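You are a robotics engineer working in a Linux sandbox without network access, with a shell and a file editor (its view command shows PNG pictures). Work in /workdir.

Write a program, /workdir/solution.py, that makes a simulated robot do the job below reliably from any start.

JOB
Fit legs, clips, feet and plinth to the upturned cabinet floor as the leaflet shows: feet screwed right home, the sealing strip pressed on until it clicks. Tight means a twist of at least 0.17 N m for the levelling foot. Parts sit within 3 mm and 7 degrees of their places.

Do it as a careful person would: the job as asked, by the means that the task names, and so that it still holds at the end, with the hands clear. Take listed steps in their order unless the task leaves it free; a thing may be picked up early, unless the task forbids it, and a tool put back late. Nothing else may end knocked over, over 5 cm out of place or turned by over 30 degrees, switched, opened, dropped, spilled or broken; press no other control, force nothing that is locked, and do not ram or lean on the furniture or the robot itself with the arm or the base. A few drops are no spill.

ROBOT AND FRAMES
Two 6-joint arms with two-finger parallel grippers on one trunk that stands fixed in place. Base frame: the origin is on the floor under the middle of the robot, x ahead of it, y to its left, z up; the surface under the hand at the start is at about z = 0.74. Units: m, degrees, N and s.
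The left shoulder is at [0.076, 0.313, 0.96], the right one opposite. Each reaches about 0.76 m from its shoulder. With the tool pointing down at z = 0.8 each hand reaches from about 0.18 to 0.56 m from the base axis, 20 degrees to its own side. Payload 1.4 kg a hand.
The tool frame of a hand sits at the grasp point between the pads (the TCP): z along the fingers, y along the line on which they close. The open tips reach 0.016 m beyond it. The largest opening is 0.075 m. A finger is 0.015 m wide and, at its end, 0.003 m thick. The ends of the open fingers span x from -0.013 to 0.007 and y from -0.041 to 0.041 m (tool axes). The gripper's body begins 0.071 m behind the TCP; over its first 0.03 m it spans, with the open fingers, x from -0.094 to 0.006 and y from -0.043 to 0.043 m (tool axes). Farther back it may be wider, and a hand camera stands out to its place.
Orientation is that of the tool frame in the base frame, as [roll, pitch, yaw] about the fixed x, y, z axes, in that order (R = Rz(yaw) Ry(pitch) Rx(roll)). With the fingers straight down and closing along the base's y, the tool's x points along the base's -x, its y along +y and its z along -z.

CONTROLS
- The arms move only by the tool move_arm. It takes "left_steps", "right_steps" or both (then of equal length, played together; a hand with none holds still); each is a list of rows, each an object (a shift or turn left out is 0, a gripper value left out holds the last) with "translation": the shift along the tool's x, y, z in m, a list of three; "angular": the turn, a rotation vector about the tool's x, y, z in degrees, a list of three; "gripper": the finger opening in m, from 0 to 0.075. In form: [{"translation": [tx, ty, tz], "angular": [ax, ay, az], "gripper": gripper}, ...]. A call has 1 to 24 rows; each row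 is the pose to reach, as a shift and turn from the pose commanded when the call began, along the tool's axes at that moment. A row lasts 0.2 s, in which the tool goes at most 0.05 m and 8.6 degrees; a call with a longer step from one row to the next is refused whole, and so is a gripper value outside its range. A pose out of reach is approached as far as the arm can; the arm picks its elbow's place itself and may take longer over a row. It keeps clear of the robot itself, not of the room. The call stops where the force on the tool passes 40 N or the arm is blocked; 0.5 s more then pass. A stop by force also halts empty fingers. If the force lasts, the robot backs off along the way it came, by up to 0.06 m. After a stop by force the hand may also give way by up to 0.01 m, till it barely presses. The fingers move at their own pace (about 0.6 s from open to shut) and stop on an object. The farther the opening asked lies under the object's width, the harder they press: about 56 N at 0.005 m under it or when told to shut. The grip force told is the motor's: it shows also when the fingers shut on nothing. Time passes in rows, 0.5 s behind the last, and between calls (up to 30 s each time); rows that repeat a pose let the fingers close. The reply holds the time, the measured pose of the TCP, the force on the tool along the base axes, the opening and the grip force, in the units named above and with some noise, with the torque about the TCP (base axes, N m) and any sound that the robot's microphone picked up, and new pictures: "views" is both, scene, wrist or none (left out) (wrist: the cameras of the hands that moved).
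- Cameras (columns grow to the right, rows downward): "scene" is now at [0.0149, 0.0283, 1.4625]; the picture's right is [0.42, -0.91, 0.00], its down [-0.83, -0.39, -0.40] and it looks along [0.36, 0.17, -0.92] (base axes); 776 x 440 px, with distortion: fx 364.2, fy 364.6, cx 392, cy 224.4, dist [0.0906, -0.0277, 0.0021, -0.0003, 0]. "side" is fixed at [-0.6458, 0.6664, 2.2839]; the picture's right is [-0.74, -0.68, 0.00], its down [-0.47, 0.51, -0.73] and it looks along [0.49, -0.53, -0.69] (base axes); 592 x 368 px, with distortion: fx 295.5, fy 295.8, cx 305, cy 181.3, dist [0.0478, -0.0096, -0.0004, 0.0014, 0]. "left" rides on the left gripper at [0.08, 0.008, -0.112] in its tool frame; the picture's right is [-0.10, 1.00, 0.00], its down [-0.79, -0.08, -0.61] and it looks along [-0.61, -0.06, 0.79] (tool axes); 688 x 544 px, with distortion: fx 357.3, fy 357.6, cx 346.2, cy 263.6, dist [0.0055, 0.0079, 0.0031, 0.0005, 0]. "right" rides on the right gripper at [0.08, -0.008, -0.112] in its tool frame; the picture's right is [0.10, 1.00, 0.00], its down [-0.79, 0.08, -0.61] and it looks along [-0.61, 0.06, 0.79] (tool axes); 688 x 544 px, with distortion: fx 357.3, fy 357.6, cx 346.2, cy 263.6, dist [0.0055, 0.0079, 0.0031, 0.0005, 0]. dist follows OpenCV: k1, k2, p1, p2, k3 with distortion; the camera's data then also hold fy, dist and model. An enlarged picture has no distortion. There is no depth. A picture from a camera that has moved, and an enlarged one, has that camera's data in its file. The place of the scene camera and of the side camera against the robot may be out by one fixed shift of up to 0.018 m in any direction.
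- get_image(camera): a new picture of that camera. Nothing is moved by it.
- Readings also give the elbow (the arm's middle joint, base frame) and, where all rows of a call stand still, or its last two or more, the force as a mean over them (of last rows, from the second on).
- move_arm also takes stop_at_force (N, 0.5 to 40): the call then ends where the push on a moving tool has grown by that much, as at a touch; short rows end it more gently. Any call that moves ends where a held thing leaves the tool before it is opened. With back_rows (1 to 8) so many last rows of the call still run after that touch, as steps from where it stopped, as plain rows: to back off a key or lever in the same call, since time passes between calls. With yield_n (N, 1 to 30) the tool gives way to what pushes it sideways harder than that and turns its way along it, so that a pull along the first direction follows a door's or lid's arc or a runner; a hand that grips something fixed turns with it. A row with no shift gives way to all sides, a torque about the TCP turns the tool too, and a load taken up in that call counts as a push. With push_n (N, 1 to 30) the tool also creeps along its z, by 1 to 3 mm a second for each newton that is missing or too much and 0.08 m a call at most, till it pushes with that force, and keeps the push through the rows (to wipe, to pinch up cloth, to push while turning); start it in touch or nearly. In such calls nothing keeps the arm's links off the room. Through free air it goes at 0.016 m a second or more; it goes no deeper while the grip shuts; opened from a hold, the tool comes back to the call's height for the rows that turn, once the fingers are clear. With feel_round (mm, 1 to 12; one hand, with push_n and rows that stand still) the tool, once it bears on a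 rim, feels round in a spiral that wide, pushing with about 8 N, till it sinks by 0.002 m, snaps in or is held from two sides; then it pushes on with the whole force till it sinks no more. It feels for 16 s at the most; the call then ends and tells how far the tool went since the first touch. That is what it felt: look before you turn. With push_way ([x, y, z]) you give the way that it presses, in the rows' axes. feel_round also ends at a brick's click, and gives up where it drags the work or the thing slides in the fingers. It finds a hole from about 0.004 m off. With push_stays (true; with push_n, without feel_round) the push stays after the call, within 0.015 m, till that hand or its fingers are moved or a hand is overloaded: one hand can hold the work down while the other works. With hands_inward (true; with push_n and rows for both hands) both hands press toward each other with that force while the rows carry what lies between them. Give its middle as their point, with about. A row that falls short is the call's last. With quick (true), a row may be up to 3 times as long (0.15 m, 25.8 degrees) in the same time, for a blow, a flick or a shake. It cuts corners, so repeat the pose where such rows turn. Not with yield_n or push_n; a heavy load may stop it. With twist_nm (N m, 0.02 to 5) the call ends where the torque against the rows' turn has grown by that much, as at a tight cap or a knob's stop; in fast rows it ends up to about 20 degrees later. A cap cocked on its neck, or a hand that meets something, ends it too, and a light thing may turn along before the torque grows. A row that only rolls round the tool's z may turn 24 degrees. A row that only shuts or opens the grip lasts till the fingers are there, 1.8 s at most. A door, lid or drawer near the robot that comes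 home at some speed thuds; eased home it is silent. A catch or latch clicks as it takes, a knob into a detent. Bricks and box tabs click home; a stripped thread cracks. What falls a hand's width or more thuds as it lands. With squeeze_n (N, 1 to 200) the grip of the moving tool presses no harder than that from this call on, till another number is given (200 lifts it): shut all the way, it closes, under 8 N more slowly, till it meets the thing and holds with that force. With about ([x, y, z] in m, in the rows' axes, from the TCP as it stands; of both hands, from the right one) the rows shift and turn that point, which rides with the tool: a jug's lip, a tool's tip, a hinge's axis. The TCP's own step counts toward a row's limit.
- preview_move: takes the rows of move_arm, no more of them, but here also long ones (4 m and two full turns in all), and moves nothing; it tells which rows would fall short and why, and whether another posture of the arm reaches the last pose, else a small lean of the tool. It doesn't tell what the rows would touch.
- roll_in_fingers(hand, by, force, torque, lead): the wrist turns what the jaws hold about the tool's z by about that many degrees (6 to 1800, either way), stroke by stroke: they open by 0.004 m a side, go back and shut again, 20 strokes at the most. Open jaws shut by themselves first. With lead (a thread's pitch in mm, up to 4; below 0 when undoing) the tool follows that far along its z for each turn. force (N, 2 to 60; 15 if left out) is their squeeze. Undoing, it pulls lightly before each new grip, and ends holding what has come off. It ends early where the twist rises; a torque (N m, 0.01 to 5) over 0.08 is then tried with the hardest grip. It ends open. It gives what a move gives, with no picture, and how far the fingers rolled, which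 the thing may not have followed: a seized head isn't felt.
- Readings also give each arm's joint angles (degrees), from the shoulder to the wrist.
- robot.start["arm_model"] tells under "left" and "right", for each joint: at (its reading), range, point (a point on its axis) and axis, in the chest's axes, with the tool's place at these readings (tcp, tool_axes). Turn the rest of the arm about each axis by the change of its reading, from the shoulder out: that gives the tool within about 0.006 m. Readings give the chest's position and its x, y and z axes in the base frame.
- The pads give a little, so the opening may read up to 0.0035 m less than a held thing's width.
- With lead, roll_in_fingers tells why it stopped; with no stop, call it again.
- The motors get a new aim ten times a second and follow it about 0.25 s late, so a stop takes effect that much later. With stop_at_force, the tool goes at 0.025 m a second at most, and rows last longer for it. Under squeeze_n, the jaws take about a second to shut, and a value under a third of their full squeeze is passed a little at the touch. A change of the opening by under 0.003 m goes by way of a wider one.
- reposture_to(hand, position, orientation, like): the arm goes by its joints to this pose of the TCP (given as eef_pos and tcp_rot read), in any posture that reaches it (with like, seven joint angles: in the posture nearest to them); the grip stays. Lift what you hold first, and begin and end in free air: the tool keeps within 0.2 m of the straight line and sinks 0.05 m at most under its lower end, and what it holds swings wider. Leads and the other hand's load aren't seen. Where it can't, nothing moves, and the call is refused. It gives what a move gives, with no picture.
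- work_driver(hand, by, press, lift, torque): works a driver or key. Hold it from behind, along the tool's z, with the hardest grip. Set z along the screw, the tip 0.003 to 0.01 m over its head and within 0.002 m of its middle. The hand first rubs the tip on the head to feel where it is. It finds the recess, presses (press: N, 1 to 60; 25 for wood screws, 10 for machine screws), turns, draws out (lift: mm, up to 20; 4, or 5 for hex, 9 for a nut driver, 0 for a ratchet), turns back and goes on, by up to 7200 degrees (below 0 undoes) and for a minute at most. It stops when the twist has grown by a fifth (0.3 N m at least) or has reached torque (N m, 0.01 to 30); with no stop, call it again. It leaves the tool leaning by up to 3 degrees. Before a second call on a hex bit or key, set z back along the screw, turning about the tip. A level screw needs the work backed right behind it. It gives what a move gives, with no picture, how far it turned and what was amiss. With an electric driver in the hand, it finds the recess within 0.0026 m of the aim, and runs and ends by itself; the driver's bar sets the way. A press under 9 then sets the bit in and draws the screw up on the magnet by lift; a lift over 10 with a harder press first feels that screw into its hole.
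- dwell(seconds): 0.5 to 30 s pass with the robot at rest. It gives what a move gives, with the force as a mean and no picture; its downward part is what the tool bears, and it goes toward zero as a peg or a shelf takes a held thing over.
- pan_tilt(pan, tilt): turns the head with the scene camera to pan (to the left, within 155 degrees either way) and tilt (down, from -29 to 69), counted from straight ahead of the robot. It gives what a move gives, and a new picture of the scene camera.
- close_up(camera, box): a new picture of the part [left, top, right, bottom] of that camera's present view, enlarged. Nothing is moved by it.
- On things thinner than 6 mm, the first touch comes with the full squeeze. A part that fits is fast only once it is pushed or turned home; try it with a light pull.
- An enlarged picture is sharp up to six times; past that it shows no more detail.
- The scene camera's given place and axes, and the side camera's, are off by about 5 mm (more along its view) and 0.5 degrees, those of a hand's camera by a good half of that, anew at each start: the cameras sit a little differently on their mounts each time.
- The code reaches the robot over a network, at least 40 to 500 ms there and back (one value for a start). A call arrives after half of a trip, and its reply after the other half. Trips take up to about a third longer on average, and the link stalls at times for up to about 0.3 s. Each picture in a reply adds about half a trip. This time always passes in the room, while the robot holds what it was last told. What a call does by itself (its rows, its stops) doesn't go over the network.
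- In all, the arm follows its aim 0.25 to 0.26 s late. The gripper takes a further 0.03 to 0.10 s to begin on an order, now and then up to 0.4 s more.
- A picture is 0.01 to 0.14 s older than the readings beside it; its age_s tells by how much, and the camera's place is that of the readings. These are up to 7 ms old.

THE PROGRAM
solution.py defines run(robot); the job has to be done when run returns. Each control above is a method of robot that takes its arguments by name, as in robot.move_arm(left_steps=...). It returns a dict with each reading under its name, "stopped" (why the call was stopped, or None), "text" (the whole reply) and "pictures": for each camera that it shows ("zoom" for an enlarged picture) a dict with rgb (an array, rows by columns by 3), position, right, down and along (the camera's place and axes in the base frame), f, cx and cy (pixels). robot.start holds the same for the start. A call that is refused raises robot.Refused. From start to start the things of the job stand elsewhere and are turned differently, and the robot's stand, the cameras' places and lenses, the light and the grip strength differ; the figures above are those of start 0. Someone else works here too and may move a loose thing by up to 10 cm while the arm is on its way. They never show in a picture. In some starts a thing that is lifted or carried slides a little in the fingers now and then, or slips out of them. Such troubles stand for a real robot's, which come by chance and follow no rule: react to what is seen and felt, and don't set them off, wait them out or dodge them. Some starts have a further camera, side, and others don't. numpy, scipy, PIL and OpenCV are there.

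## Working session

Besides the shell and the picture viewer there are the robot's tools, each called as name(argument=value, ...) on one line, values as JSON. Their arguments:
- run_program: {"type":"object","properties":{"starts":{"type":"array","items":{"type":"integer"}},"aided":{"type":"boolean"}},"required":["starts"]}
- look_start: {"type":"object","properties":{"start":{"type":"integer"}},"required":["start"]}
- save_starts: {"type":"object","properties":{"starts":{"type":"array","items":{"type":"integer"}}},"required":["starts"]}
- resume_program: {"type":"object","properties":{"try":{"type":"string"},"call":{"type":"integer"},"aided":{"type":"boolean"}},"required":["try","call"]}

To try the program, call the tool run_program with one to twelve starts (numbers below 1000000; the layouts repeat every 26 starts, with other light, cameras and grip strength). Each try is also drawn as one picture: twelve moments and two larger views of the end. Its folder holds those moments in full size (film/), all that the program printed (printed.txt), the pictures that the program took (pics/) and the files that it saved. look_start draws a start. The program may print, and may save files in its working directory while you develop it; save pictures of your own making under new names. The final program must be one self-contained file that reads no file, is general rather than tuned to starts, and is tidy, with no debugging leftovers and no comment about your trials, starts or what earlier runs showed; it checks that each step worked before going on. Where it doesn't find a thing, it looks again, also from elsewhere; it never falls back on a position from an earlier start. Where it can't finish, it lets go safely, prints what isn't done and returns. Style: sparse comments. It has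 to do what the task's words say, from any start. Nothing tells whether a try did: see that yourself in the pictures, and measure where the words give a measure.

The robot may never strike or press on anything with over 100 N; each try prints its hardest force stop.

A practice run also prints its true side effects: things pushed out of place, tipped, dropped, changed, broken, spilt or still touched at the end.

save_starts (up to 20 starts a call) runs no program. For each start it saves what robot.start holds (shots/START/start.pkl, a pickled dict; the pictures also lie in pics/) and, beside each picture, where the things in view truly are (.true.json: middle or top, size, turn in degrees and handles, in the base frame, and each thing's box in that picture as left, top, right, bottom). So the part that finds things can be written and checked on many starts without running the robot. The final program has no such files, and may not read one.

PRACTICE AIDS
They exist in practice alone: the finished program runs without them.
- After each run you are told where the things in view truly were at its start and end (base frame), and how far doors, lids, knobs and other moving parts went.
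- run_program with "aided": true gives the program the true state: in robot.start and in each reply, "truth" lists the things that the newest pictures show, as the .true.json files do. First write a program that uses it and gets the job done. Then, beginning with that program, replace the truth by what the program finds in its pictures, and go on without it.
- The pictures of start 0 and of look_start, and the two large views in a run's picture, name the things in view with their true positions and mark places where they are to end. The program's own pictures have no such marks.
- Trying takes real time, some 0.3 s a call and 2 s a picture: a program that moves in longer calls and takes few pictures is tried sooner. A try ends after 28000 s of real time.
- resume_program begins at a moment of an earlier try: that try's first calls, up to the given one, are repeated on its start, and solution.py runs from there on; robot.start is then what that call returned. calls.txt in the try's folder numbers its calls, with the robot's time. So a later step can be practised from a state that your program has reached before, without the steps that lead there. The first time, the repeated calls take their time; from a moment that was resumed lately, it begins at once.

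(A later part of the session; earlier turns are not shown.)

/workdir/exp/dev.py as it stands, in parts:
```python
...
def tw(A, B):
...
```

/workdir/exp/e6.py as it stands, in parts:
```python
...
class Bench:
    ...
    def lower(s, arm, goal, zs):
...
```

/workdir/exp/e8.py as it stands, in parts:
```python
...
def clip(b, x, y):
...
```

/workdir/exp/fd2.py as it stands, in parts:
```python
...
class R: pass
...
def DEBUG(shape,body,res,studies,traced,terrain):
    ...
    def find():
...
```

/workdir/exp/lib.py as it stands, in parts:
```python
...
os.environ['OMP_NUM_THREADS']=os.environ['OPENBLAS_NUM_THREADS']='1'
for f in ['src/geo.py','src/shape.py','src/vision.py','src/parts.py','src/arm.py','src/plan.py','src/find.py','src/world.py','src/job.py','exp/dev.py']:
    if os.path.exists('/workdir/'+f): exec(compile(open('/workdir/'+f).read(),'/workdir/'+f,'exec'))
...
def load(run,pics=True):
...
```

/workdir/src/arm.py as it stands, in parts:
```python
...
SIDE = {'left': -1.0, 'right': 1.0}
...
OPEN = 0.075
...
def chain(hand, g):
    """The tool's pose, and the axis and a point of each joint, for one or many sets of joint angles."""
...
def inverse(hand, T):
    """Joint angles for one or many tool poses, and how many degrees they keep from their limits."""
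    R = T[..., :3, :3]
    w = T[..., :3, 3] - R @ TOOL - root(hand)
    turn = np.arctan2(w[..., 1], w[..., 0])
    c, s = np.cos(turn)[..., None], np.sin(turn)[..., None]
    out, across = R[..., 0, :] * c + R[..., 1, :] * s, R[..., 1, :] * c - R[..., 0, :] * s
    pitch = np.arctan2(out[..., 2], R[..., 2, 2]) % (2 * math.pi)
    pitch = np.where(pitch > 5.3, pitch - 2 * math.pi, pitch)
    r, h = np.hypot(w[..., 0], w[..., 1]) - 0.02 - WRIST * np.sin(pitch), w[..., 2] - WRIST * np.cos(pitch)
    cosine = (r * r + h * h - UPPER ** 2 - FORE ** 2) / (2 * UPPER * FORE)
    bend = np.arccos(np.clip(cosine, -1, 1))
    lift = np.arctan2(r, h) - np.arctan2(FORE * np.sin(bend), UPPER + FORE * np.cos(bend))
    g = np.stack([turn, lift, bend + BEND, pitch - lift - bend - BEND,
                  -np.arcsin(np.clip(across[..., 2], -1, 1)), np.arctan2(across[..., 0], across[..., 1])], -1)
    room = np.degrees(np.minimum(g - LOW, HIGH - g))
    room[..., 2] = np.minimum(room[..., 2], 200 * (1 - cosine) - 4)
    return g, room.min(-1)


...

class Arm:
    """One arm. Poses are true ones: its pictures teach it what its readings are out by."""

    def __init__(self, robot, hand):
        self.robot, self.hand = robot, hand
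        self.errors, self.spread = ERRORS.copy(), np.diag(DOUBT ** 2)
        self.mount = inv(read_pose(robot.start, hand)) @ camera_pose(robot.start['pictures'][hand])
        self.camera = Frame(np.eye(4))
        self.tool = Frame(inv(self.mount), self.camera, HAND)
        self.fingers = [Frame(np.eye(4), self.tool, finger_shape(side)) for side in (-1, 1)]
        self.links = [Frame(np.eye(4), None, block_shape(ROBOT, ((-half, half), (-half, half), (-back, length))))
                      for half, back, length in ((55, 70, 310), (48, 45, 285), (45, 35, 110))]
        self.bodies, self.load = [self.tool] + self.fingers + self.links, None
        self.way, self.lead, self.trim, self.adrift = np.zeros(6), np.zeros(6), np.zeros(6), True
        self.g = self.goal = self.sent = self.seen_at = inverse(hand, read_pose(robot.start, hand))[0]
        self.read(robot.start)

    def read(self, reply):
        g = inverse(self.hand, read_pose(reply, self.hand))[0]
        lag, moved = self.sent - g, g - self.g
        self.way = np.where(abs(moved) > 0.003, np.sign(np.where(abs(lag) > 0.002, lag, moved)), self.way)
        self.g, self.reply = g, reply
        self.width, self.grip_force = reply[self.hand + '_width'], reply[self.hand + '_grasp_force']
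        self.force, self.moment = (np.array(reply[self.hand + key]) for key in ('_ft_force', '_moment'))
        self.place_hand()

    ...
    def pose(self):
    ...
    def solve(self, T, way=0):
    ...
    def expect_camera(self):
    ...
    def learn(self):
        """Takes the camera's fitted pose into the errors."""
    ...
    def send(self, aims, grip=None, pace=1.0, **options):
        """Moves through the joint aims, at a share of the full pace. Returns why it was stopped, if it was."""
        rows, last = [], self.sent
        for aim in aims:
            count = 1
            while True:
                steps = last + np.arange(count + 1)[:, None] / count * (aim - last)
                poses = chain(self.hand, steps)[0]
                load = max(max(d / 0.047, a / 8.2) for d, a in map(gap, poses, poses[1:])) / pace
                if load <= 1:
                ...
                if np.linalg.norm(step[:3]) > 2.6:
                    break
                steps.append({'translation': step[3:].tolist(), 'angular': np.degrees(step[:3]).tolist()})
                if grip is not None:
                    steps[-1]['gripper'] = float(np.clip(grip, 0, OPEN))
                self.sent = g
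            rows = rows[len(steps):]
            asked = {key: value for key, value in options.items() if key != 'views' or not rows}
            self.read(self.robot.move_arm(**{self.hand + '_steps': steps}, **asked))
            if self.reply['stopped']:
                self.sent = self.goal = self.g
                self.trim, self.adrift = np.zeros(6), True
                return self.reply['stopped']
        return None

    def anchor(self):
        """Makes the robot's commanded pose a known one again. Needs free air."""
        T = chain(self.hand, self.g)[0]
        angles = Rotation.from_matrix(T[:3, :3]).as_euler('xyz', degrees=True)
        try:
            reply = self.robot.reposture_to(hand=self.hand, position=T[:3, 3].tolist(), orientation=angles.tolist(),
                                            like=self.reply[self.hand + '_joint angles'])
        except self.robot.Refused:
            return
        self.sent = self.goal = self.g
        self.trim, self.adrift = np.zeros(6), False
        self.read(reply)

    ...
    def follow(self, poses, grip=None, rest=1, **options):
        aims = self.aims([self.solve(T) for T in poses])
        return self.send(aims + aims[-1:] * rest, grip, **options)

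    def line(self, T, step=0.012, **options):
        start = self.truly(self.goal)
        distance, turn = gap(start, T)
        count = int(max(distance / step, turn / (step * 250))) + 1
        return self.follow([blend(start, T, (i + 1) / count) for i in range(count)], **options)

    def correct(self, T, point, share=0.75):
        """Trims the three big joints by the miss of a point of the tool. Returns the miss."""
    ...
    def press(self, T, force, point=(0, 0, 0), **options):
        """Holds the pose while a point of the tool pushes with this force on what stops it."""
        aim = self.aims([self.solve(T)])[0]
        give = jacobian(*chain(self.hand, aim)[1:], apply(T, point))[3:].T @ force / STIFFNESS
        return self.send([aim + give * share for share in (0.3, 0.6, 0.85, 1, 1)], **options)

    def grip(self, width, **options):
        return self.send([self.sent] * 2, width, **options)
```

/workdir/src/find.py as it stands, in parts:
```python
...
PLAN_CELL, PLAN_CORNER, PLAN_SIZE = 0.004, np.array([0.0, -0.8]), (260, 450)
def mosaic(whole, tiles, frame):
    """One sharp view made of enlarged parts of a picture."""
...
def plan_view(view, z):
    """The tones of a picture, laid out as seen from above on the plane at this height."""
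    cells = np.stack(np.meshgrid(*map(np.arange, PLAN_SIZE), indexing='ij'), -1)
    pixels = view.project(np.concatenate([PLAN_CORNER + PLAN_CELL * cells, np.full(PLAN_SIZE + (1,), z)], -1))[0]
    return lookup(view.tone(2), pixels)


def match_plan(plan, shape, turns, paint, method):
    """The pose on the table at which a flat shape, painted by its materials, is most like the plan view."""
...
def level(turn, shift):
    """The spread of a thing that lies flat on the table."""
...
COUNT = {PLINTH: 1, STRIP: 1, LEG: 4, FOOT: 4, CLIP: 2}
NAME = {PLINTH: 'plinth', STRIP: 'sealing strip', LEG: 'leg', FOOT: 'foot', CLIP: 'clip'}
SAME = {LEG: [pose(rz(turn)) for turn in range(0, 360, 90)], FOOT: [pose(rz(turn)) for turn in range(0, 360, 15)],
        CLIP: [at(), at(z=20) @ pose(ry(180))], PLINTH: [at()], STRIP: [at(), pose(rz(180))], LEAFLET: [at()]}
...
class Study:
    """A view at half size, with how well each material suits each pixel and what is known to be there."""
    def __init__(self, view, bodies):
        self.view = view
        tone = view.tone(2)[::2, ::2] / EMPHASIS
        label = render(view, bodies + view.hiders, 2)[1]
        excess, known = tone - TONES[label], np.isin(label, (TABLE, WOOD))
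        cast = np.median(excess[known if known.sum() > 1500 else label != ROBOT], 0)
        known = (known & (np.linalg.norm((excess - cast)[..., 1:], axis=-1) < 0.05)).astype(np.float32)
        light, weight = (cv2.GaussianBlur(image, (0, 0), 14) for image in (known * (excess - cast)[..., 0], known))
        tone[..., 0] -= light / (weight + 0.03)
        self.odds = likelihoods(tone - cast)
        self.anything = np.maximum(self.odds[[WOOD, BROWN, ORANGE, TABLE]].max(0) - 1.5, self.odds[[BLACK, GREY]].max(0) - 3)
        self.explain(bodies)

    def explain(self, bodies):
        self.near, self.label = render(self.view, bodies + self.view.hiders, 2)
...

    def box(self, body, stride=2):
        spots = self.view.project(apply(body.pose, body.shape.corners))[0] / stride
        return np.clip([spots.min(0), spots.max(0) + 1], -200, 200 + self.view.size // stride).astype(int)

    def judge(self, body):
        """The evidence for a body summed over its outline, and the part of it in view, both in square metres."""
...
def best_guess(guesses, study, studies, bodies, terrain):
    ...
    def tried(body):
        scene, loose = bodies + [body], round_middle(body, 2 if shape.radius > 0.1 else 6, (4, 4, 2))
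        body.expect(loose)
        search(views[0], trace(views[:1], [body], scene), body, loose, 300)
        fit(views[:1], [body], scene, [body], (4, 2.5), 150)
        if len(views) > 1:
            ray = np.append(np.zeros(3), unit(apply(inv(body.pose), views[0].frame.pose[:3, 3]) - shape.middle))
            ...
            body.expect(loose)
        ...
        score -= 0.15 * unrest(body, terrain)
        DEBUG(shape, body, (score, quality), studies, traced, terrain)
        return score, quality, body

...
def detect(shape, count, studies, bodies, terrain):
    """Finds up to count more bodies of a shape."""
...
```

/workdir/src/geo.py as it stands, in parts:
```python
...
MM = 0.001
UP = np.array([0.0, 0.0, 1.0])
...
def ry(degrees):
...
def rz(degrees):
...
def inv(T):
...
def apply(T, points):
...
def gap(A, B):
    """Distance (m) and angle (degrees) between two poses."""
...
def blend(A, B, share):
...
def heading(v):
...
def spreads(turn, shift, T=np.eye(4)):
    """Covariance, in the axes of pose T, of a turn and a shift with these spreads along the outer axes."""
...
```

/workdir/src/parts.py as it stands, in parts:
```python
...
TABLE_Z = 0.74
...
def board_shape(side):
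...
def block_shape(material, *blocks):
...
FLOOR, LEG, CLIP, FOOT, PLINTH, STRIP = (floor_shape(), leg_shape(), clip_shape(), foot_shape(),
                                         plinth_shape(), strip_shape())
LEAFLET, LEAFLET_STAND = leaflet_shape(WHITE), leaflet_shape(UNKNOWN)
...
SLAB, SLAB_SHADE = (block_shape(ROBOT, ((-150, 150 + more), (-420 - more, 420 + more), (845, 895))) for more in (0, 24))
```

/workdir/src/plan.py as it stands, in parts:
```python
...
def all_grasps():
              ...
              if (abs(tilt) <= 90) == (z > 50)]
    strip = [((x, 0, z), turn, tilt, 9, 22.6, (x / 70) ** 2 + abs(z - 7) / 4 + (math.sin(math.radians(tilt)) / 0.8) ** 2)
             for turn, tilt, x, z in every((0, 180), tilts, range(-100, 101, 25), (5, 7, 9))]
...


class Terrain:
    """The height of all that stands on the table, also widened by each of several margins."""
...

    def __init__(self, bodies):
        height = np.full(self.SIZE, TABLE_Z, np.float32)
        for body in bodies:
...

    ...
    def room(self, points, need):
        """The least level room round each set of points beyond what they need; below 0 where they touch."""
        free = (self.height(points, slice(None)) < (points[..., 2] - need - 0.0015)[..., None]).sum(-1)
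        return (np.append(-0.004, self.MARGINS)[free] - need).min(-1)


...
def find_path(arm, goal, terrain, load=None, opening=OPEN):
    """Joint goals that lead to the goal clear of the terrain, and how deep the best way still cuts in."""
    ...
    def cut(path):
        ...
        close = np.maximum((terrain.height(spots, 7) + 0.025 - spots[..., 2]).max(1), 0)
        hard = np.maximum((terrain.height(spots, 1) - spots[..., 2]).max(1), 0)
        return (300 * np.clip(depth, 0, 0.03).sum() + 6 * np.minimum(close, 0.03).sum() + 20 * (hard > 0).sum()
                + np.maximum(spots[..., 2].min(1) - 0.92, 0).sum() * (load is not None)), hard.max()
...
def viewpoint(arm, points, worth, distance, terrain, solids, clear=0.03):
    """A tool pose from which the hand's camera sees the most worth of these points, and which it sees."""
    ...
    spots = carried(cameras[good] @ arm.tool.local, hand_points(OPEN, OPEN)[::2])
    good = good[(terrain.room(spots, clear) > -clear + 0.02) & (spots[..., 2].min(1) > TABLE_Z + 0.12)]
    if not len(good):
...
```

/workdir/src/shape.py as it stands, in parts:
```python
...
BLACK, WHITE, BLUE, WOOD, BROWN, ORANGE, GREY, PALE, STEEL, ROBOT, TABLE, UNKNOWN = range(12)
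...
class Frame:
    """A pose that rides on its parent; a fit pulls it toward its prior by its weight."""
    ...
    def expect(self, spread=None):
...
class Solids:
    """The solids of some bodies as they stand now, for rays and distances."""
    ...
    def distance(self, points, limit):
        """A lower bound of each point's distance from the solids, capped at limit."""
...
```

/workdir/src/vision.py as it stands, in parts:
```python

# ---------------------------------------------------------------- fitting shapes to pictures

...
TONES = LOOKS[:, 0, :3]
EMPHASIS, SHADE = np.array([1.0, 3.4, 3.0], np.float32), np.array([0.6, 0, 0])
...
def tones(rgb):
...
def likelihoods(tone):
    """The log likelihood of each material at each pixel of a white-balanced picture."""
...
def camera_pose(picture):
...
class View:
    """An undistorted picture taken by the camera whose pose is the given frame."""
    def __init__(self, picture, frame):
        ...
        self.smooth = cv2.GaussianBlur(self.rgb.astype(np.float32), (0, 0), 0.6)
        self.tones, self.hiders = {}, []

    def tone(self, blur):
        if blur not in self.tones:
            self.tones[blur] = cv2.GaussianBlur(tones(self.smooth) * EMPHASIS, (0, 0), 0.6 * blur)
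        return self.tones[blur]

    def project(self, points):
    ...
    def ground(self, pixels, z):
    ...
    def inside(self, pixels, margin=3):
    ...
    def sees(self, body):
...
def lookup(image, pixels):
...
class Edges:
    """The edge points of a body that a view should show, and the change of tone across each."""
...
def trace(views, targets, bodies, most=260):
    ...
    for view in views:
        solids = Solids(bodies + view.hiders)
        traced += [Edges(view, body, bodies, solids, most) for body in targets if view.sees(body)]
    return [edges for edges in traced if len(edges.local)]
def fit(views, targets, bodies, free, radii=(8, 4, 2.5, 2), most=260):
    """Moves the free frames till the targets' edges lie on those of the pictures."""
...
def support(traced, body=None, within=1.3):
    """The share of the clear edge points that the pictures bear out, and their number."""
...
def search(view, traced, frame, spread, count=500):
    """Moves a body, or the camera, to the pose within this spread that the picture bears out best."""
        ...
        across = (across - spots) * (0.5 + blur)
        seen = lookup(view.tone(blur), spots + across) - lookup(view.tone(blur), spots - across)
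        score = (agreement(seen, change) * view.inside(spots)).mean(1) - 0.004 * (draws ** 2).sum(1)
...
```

```bash
cd /workdir && python3 - <<'E'
def edit(p,*pairs):
    s=open(p).read()
    for a,b in pairs:
        assert a in s,(p,a); s=s.replace(a,b)
    open(p,'w').write(s)
edit('src/vision.py',
("""        self.tones, self.hiders = {}, []

    def tone(self, blur):
        if blur not in self.tones:
            self.tones[blur] = cv2.GaussianBlur(tones(self.smooth) * EMPHASIS, (0, 0), 0.6 * blur)
        return self.tones[blur]
""","""        self.tones, self.hiders = {2: cv2.pyrDown(tones(self.smooth))}, []
        for blur in (4, 8):
            self.tones[blur] = cv2.pyrDown(self.tones[blur // 2])

    def tone(self, pixels, blur):
        return (tones(lookup(self.smooth, pixels)) if blur == 1 else lookup(self.tones[blur], pixels / blur)) * EMPHASIS
"""),
("seen = lookup(view.tone(blur), spots + across) - lookup(view.tone(blur), spots - across)","seen = view.tone(spots + across, blur) - view.tone(spots - across, blur)"),
("        solids = Solids(bodies + view.hiders)\n        traced += [Edges(view, body, bodies, solids, most) for body in targets if view.sees(body)]",
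 "        solids = Solids(bodies + view.hiders)\n        traced += [Edges(view, body, bodies, solids, most) for body in targets if view.sees(body)]"))
edit('src/find.py',
("return lookup(view.tone(2), pixels)","return view.tone(pixels, 2)"),
("tone = view.tone(2)[::2, ::2] / EMPHASIS","tone = view.tones[2].copy()"),
("        self.explain(bodies)\n\n    def explain","        self.odds = self.odds.astype(np.float16)\n        self.explain(bodies)\n\n    def explain"),
("    def box(self, body","""    def shows(self, points):
        pixels, depth = self.view.project(points)
        column, row = np.clip(pixels // 2, 0, np.array(self.near.shape[::-1]) - 1).astype(int).T
        return self.view.inside(pixels, 15) & (self.near[row, column] * (depth - 0.015) < 1) & (depth > 0)

    def box(self, body"""),
("        DEBUG(shape, body, (score, quality), studies, traced, terrain)\n","        DEBUG(shape, body, (score, quality), studies, traced, terrain)  #D\n"))
edit('src/arm.py',
("    room[..., 2] = np.minimum(room[..., 2], 200 * (1 - cosine) - 4)\n","    room[..., 2] = np.minimum(room[..., 2], 200 * (1 - cosine) - 4)\n    room[..., 0] = np.minimum(room[..., 0], 500 * (np.hypot(w[..., 0], w[..., 1]) - 0.09))\n"),
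("class Arm:",'''class Trouble(Exception):
    """A step did not go as it should."""


class Stopped(Trouble):
    """The robot ended a move early."""


class Arm:'''),
("self.bodies, self.load = [self.tool] + self.fingers + self.links, None","self.bodies = [self.tool] + self.fingers + self.links\n        self.load, self.exit, self.heard = None, None, ''"),
("        self.g, self.reply = g, reply\n","        self.g, self.reply, self.picture = g, reply, reply.get('pictures', {}).get(self.hand)\n"),
("Returns why it was stopped, if it was.",""),("at a share of the full pace. ","at a share of the full pace."),
("""            self.read(self.robot.move_arm(**{self.hand + '_steps': steps}, **asked))
            if self.reply['stopped']:
                self.sent = self.goal = self.g
                self.trim, self.adrift = np.zeros(6), True
                return self.reply['stopped']
        return None
""","""            self.read(self.robot.move_arm(**{self.hand + '_steps': steps}, **asked))
            self.heard += self.reply['text'].lower()
            short = 'out of reach' in self.reply['text'] or gap(*chain(self.hand, [self.g, self.sent])[0])[0] > 0.035
            if self.reply['stopped'] or short:
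                self.sent = self.goal = self.g
                self.trim, self.adrift = np.zeros(6), True
                raise Stopped(f"the {self.hand} arm stopped: {self.reply['stopped'] or 'out of reach'}")
            if self.load is not None and self.width < 0.006:
                raise Trouble(f'the {NAME[self.load.shape]} slipped out of the hand')
"""),
("        self.trim, self.adrift = np.zeros(6), False\n","        self.trim, self.adrift = np.zeros(6), False\n"),
("        return self.send(aims + aims[-1:] * rest","        self.send(aims + aims[-1:] * rest"),
("        return self.follow([blend","        self.follow([blend"),
("        return self.send([aim + give","        self.send([aim + give"),
("        return self.send([self.sent] * 2, width, **options)\n","""        self.send([self.sent] * 2, width, **options)

    def settle(self, T, point=(0, 0, 0), within=0.0006):
        \"\"\"Works a point of the tool to its place in free air.\"\"\"
        for _ in range(4):
            miss = apply(T, point) - apply(self.pose, point)
            if np.linalg.norm(miss * [1, 1, 0.5]) < within:
                break
            self.correct(T, point)
            self.follow([T])

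    def hold(self, part, grasp):
        part.parent, part.local, self.load = self.tool, inv(grasp), part
        part.spread = spreads((1.5, 4, 1.5), (2.5, 1, 2.5), part.local)
"""))
edit('src/plan.py',
("""    def __init__(self, bodies):
        height =""","""    def __init__(self, bodies, overhead):
        self.overhead = Solids(overhead)
        height ="""),
("""        return (np.append(-0.004, self.MARGINS)[free] - need).min(-1)
""","""        return np.minimum((np.append(-0.004, self.MARGINS)[free] - need).min(-1), self.headroom(points))

    def headroom(self, points):
        \"\"\"The least room that each set of points keeps from the robot itself.\"\"\"
        return self.overhead.distance(points.reshape(-1, 3), 0.06).reshape(points.shape[:-1]).min(-1, initial=1) - 0.022
"""),
("        hard = np.maximum((terrain.height(spots, 1) - spots[..., 2]).max(1), 0)\n",
 "        headroom = np.minimum(terrain.headroom(spots), terrain.headroom(links[:, 1:3] + 0.04 * UP) - 0.03)\n        depth = np.maximum(depth, 0.01 - headroom)\n        hard = np.maximum((terrain.height(spots, 1) - spots[..., 2]).max(1), -headroom - 0.01).clip(0)\n"),
("(spots[..., 2].min(1) > TABLE_Z + 0.12)]","(terrain.headroom(spots) > 0.02)]"),
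("    strip = [","""    plinth += [((x, 3.5, 37), turn, tilt, 14.7, 29.2, 6 + (math.cos(math.radians(tilt)) / 0.4) ** 2)
               for turn, tilt, x in every((90, 270), tilts, (-105, 105)) if 60 <= abs(tilt) <= 120]
    strip = ["""))
s=open('src/find.py').read(); a=s.index("NAME = {"); b=s.index("SAME = {"); name=s[a:b]; open('src/find.py','w').write(s[:a]+s[b:])
open('src/parts.py','a').write(name)
E
cat > src/world.py <<'E'


# ---------------------------------------------------------------- the table and the things on it

PARK = {'left': pose(rz(75) @ ry(180), (0.12, 0.58, 1.0)), 'right': pose(rz(-10) @ ry(180), (0.27, -0.34, 1.0))}


class World:
    """What is known of the table and the things on it, and the looking that keeps it true."""

    def __init__(self, robot):
        self.robot = robot
        self.arms = {hand: Arm(robot, hand) for hand in SIDE}
        self.slab, self.table, self.walls = (Frame(np.eye(4), None, SLAB) for _ in range(3))
        self.extent = np.zeros((0, 2))
        self.spread_table(np.array([[0.1, -0.6], [1.1, 0.95]]))
        self.floor = self.head = None
        self.anchors, self.fixtures, self.parts, self.studies = [], [], [], []

    @property
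    def bodies(self):
        return [self.table, self.slab] + self.anchors + self.fixtures + self.parts

    def without(self, *bodies):
        return [body for body in self.bodies if body not in bodies]

    def loose(self, shape=None):
        return [part for part in self.parts if part.parent is None and shape in (None, part.shape)]

    def missing(self, shape):
        return COUNT[shape] - sum(part.shape is shape for part in self.parts)

    def other(self, arm):
        return self.arms['left' if arm.hand == 'right' else 'right']

    def terrain(self, *without, mover=None, extra=()):
        """The obstacles; for an arm that is about to move, the other arm is one of them."""
        standing = self.without(self.table, self.slab, *without, *(arm.load for arm in self.arms.values()))
        overhead = [self.slab]
        if mover is not None:
            other = self.other(mover)
            overhead += other.bodies + [other.load] * (other.load is not None)
        return Terrain(standing + [self.walls, *extra], overhead)

    def spread_table(self, corners):
        (x0, y0), (x1, y1) = corners / MM
        top = TABLE_Z / MM
        self.table.shape = block_shape(TABLE, ((x0 + 5, x1 - 5), (y0 + 5, y1 - 5), (top - 30, top)))
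        self.walls.shape = block_shape(UNKNOWN, ((-200, 900), (y1, y1 + 200), (0, 1600)),
                                       ((-200, 900), (y0 - 300, y0 - 100), (0, 1600)))

    def measure_table(self, study):
        blue = (study.odds[TABLE] > study.odds[:ROBOT].max(0) + 2).astype(np.uint8)
        row, column = np.nonzero(cv2.morphologyEx(blue, cv2.MORPH_OPEN, np.ones((5, 5))))
        spots, eye = study.view.ground(2 * np.column_stack([column, row]), TABLE_Z)[:, :2], study.view.frame.pose[:3, 3]
        sharp = np.linalg.norm(spots - eye[:2], axis=1) < 1.6 * (eye[2] - TABLE_Z)
        if sharp.sum() > 500:
            spots = np.concatenate([self.extent, np.percentile(spots[sharp], (0.05, 99.95), 0)])
            self.extent = np.array([spots.min(0), spots.max(0)])
            self.spread_table(self.extent)

    def travel(self, arm, T, grip=None, extra=(), **options):
        terrain = self.terrain(mover=arm, extra=extra)
        path, depth = find_path(arm, arm.solve(T), terrain, arm.load, max(arm.width, grip or 0))
        LOG('travel', arm.hand, T[:3, 3], len(path), 'cut %.1f' % (depth * 1e3))  #D
        if depth > 0.012:
            raise Trouble(f'no clear way for the {arm.hand} arm')
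        arm.trim[:] = 0
        aims = arm.aims(path)
        arm.send(aims + aims[-1:] * 2, grip, **options)

    def park(self, arm):
        if arm.load is None:
            if gap(arm.pose, PARK[arm.hand])[0] > 0.06:
                self.travel(arm, PARK[arm.hand], OPEN)

    def still(self, view):
        """The view, and the arms in it, fixed as they stand now."""
        view.frame = Frame(view.frame.pose)
        view.hiders = [Frame(body.pose, None, body.shape) for arm in self.arms.values() for body in arm.bodies]
        view.hiders.append(Frame(self.slab.pose, None, SLAB_SHADE))
        return view

    def look(self, arm):
        """Takes a picture with a hand's camera, and corrects the arm and the floor's place by it."""
        if arm.picture is None:
            arm.send([arm.sent], views='wrist')
        arm.expect_camera()
        view, camera, arm.picture = View(arm.picture, arm.camera), arm.camera, None
        view.hiders = [body for each in self.arms.values() for body in each.bodies]
        free = [camera] + self.anchors
        for anchor in self.anchors:
            anchor.expect(anchor.spread + level(0.03, 0.1))
        expected = [(frame.local, frame.spread) for frame in free]
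        for width in (1, 2.5, 4):
            spread = (3 * camera.spread + spreads(0.5, 2)) * width
            search(view, trace([view], self.anchors, self.bodies), camera, spread, int(400 * width))
            traced = fit([view], self.anchors, self.bodies, free, (5, 3, 2), 400)
            (share, count), (floor_share, floor_count) = support(traced), support(traced, self.floor)
            LOG('look', arm.hand, 'sup %.2f %d floor %.2f %d' % (share, count, floor_share, floor_count), 'cam', tw(camera.prior, camera.local), 'floor', tw(self.floor.prior, self.floor.local)[2:5])  #D
            astray = floor_count > 50 and floor_share < 0.55
            if count >= 40 and share > 0.55 and not astray:
                arm.learn()
                break
            for frame, (local, spread) in zip(free, expected):
                frame.local, frame.spread = local, spread
        else:
            if astray:
                SHOT(view, traced, 'astray')  #D
                raise Trouble('the cabinet floor is not where it was')
        self.slab.local = blend(*(each.base for each in self.arms.values()), 0.5)
        view.traced = traced  #D
        return self.still(view)

    def find_floor(self, whole):
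        turns = range(0, 360, 5) if self.floor is None else heading(self.floor.pose[:3, 0]) + np.arange(-45, 46, 3)
        return match_plan(plan_view(whole, TABLE_Z + 0.016), FLOOR, turns, TONES * EMPHASIS, cv2.TM_CCOEFF_NORMED)

    def find_boards(self, whole):
        tone = plan_view(whole, TABLE_Z + 0.012) / EMPHASIS
        x, y = ((self.floor.pose[:2, 3] - PLAN_CORNER) / PLAN_CELL).astype(int)
        around = tone[max(x - 40, 0):x + 60, max(y - 130, 0):y + 130].reshape(-1, 3)
        odds = likelihoods(tone - np.median(around[around[:, 1] < np.percentile(around[:, 1], 35)], 0) + TONES[TABLE])
        wood = np.subtract(*np.clip(odds[[WOOD, TABLE]] - odds.max(0) + 1.5, 0, 1)).astype(np.float32)
        paint = np.where(np.arange(len(TONES)) == WOOD, 1, -1)
        for side in (1, -1):
            shape, half = board_shape(side), wood * ((np.arange(PLAN_SIZE[1]) - y) * side > 0)
            yield Frame(match_plan(half, shape, range(-130, -49, 3), paint, cv2.TM_CCORR), None, shape)

    def enlarged(self, whole):
        """A sharp view of the work area from the head."""
        corners = list(itertools.product((-0.25, 0.3), (-0.6, 0.62), (0, 0.06)))
        pixels = whole.project(self.floor.pose[:3, 3] + corners)[0]
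        low, high = np.maximum(pixels.min(0), 0), np.minimum(pixels.max(0), whole.size - 1)
        size = whole.size * max((high - low) / 1.9 / whole.size)
        tiles = []
        for corner in itertools.product((0, 1), (0, 1)):
            first = np.clip(low + np.array(corner) * (high - low - size), 0, whole.size - size - 1)
            box = [int(edge) for edge in (*first, *(first + size))]
            tiles.append(self.robot.close_up(camera='scene', box=box)['pictures']['zoom'])
        return mosaic(whole, tiles, self.head)

    def overview(self):
        """Looks from the head, finds the floor and the boards, and returns the picture's study."""
        first = self.head is None
        if first:
            picture = self.robot.pan_tilt(pan=15, tilt=62)['pictures']['scene']
            self.head = Frame(camera_pose(picture))
            self.head.expect(spreads(0.5, 12))
        else:
            picture = self.robot.get_image(camera='scene')['pictures']['scene']
            self.head.expect(self.head.spread + spreads(0.02, 0.2))
        whole = View(picture, self.head)
        if first:
            self.floor = Frame(self.find_floor(whole), None, FLOOR)
            self.anchors = [self.floor, *self.find_boards(whole)]
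        view = self.still(self.enlarged(whole))
        view.frame = self.head
        for attempt in range(3):
            for anchor in self.anchors:
                anchor.expect(level(3, 8))
                search(view, trace([view], [anchor], self.bodies), anchor, anchor.spread)
                anchor.expect()
            traced = fit([view], self.anchors, self.bodies, [self.head] + self.anchors, (12, 6, 3, 2), 400)
            LOG('overview', ['%.2f %d' % support(traced, a) for a in self.anchors], self.floor.pose[:3, 3], heading(self.floor.pose[:3, 0]))  #D
            if support(traced, self.floor)[0] > 0.65:
                return Study(self.still(view), self.bodies)
            self.floor.local = self.find_floor(whole)
        if first:
            self.floor = self.head = None
        raise Trouble('the cabinet floor was not found')

    def search_parts(self, shapes):
        for shape in shapes:
            for study in self.studies:
                study.explain(self.bodies)
            if self.missing(shape):
                self.parts += detect(shape, self.missing(shape), self.studies, self.bodies, self.terrain())

    def scan(self, arm, points, worth):
        """Looks at the worthiest of these points with a hand's camera, from high enough for all that may stand there."""
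        cover = [Frame(np.eye(4), None, block_shape(UNKNOWN, ((0, 1100), (-600, 1000), (740, 858))))]
        T, _ = viewpoint(arm, points, worth, 0.36, self.terrain(mover=arm, extra=cover), Solids(self.bodies))
        if T is not None:
            self.travel(arm, T, OPEN, cover * (min(arm.pose[2, 3], 0.89) > 0.88), views='wrist')
            self.studies.append(Study(self.look(arm), self.bodies))
            self.measure_table(self.studies[-1])

    def survey(self):
        """Finds where everything is: from the head, and with the hands' cameras as long as parts are missing."""
        for arm in self.arms.values():
            self.park(arm)
        first, self.studies = not self.parts, []
        self.studies = [study := self.overview()]
        if first:
            self.measure_table(study)
            self.fixtures = []
            study.explain(self.bodies)
            self.fixtures = [Frame(sheet.pose, None, LEAFLET_STAND)
                             for sheet in detect(LEAFLET, 1, [study], self.bodies, self.terrain())]
        self.parts = [part for part in self.parts if part.parent not in (None, self.floor) or self.is_there(part, study, 0.3)]
        self.search_parts([PLINTH] if first else COUNT)
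        x, y = np.meshgrid(np.arange(-0.24, 0.27, 0.03), np.arange(-0.54, 0.6, 0.03))
        offsets = np.column_stack([x.ravel(), y.ravel(), np.full(x.size, 0.03)])
        points = self.floor.pose[:3, 3] + offsets
        in_front = self.terrain().height(points) < TABLE_Z + 0.13
        for attempt in range(3):
            if not first and not any(map(self.missing, COUNT)):
                break
            for arm in (self.arms['right'], self.arms['left']):
                if arm.load is None:
                    if first:
                        self.scan(arm, points, (abs(offsets) < 0.15).all(1) * 1.0)
                    for _ in range(2):
                        worth = 0.25 ** sum(study.shows(points) for study in self.studies)
                        self.scan(arm, points, worth * in_front * (offsets[:, 1] * SIDE[arm.hand] < 0.05))
                    self.park(arm)
            if first:
                self.parts, first = [], False
            self.search_parts(COUNT)
        REPORT(self)  #D

    def is_there(self, part, study, least):
        """False where a picture should show a part and does not."""
        study.explain(self.without(part))
        evidence, area = study.judge(part)
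        LOG('there', NAME[part.shape], part.middle, '%.2f %.0f' % (evidence / (area + 1e-9), area * 1e6)) if evidence < least * area else 0  #D
        return area < 0.025 * part.shape.radius or evidence > least * area
E
```

```text
(no output)
```

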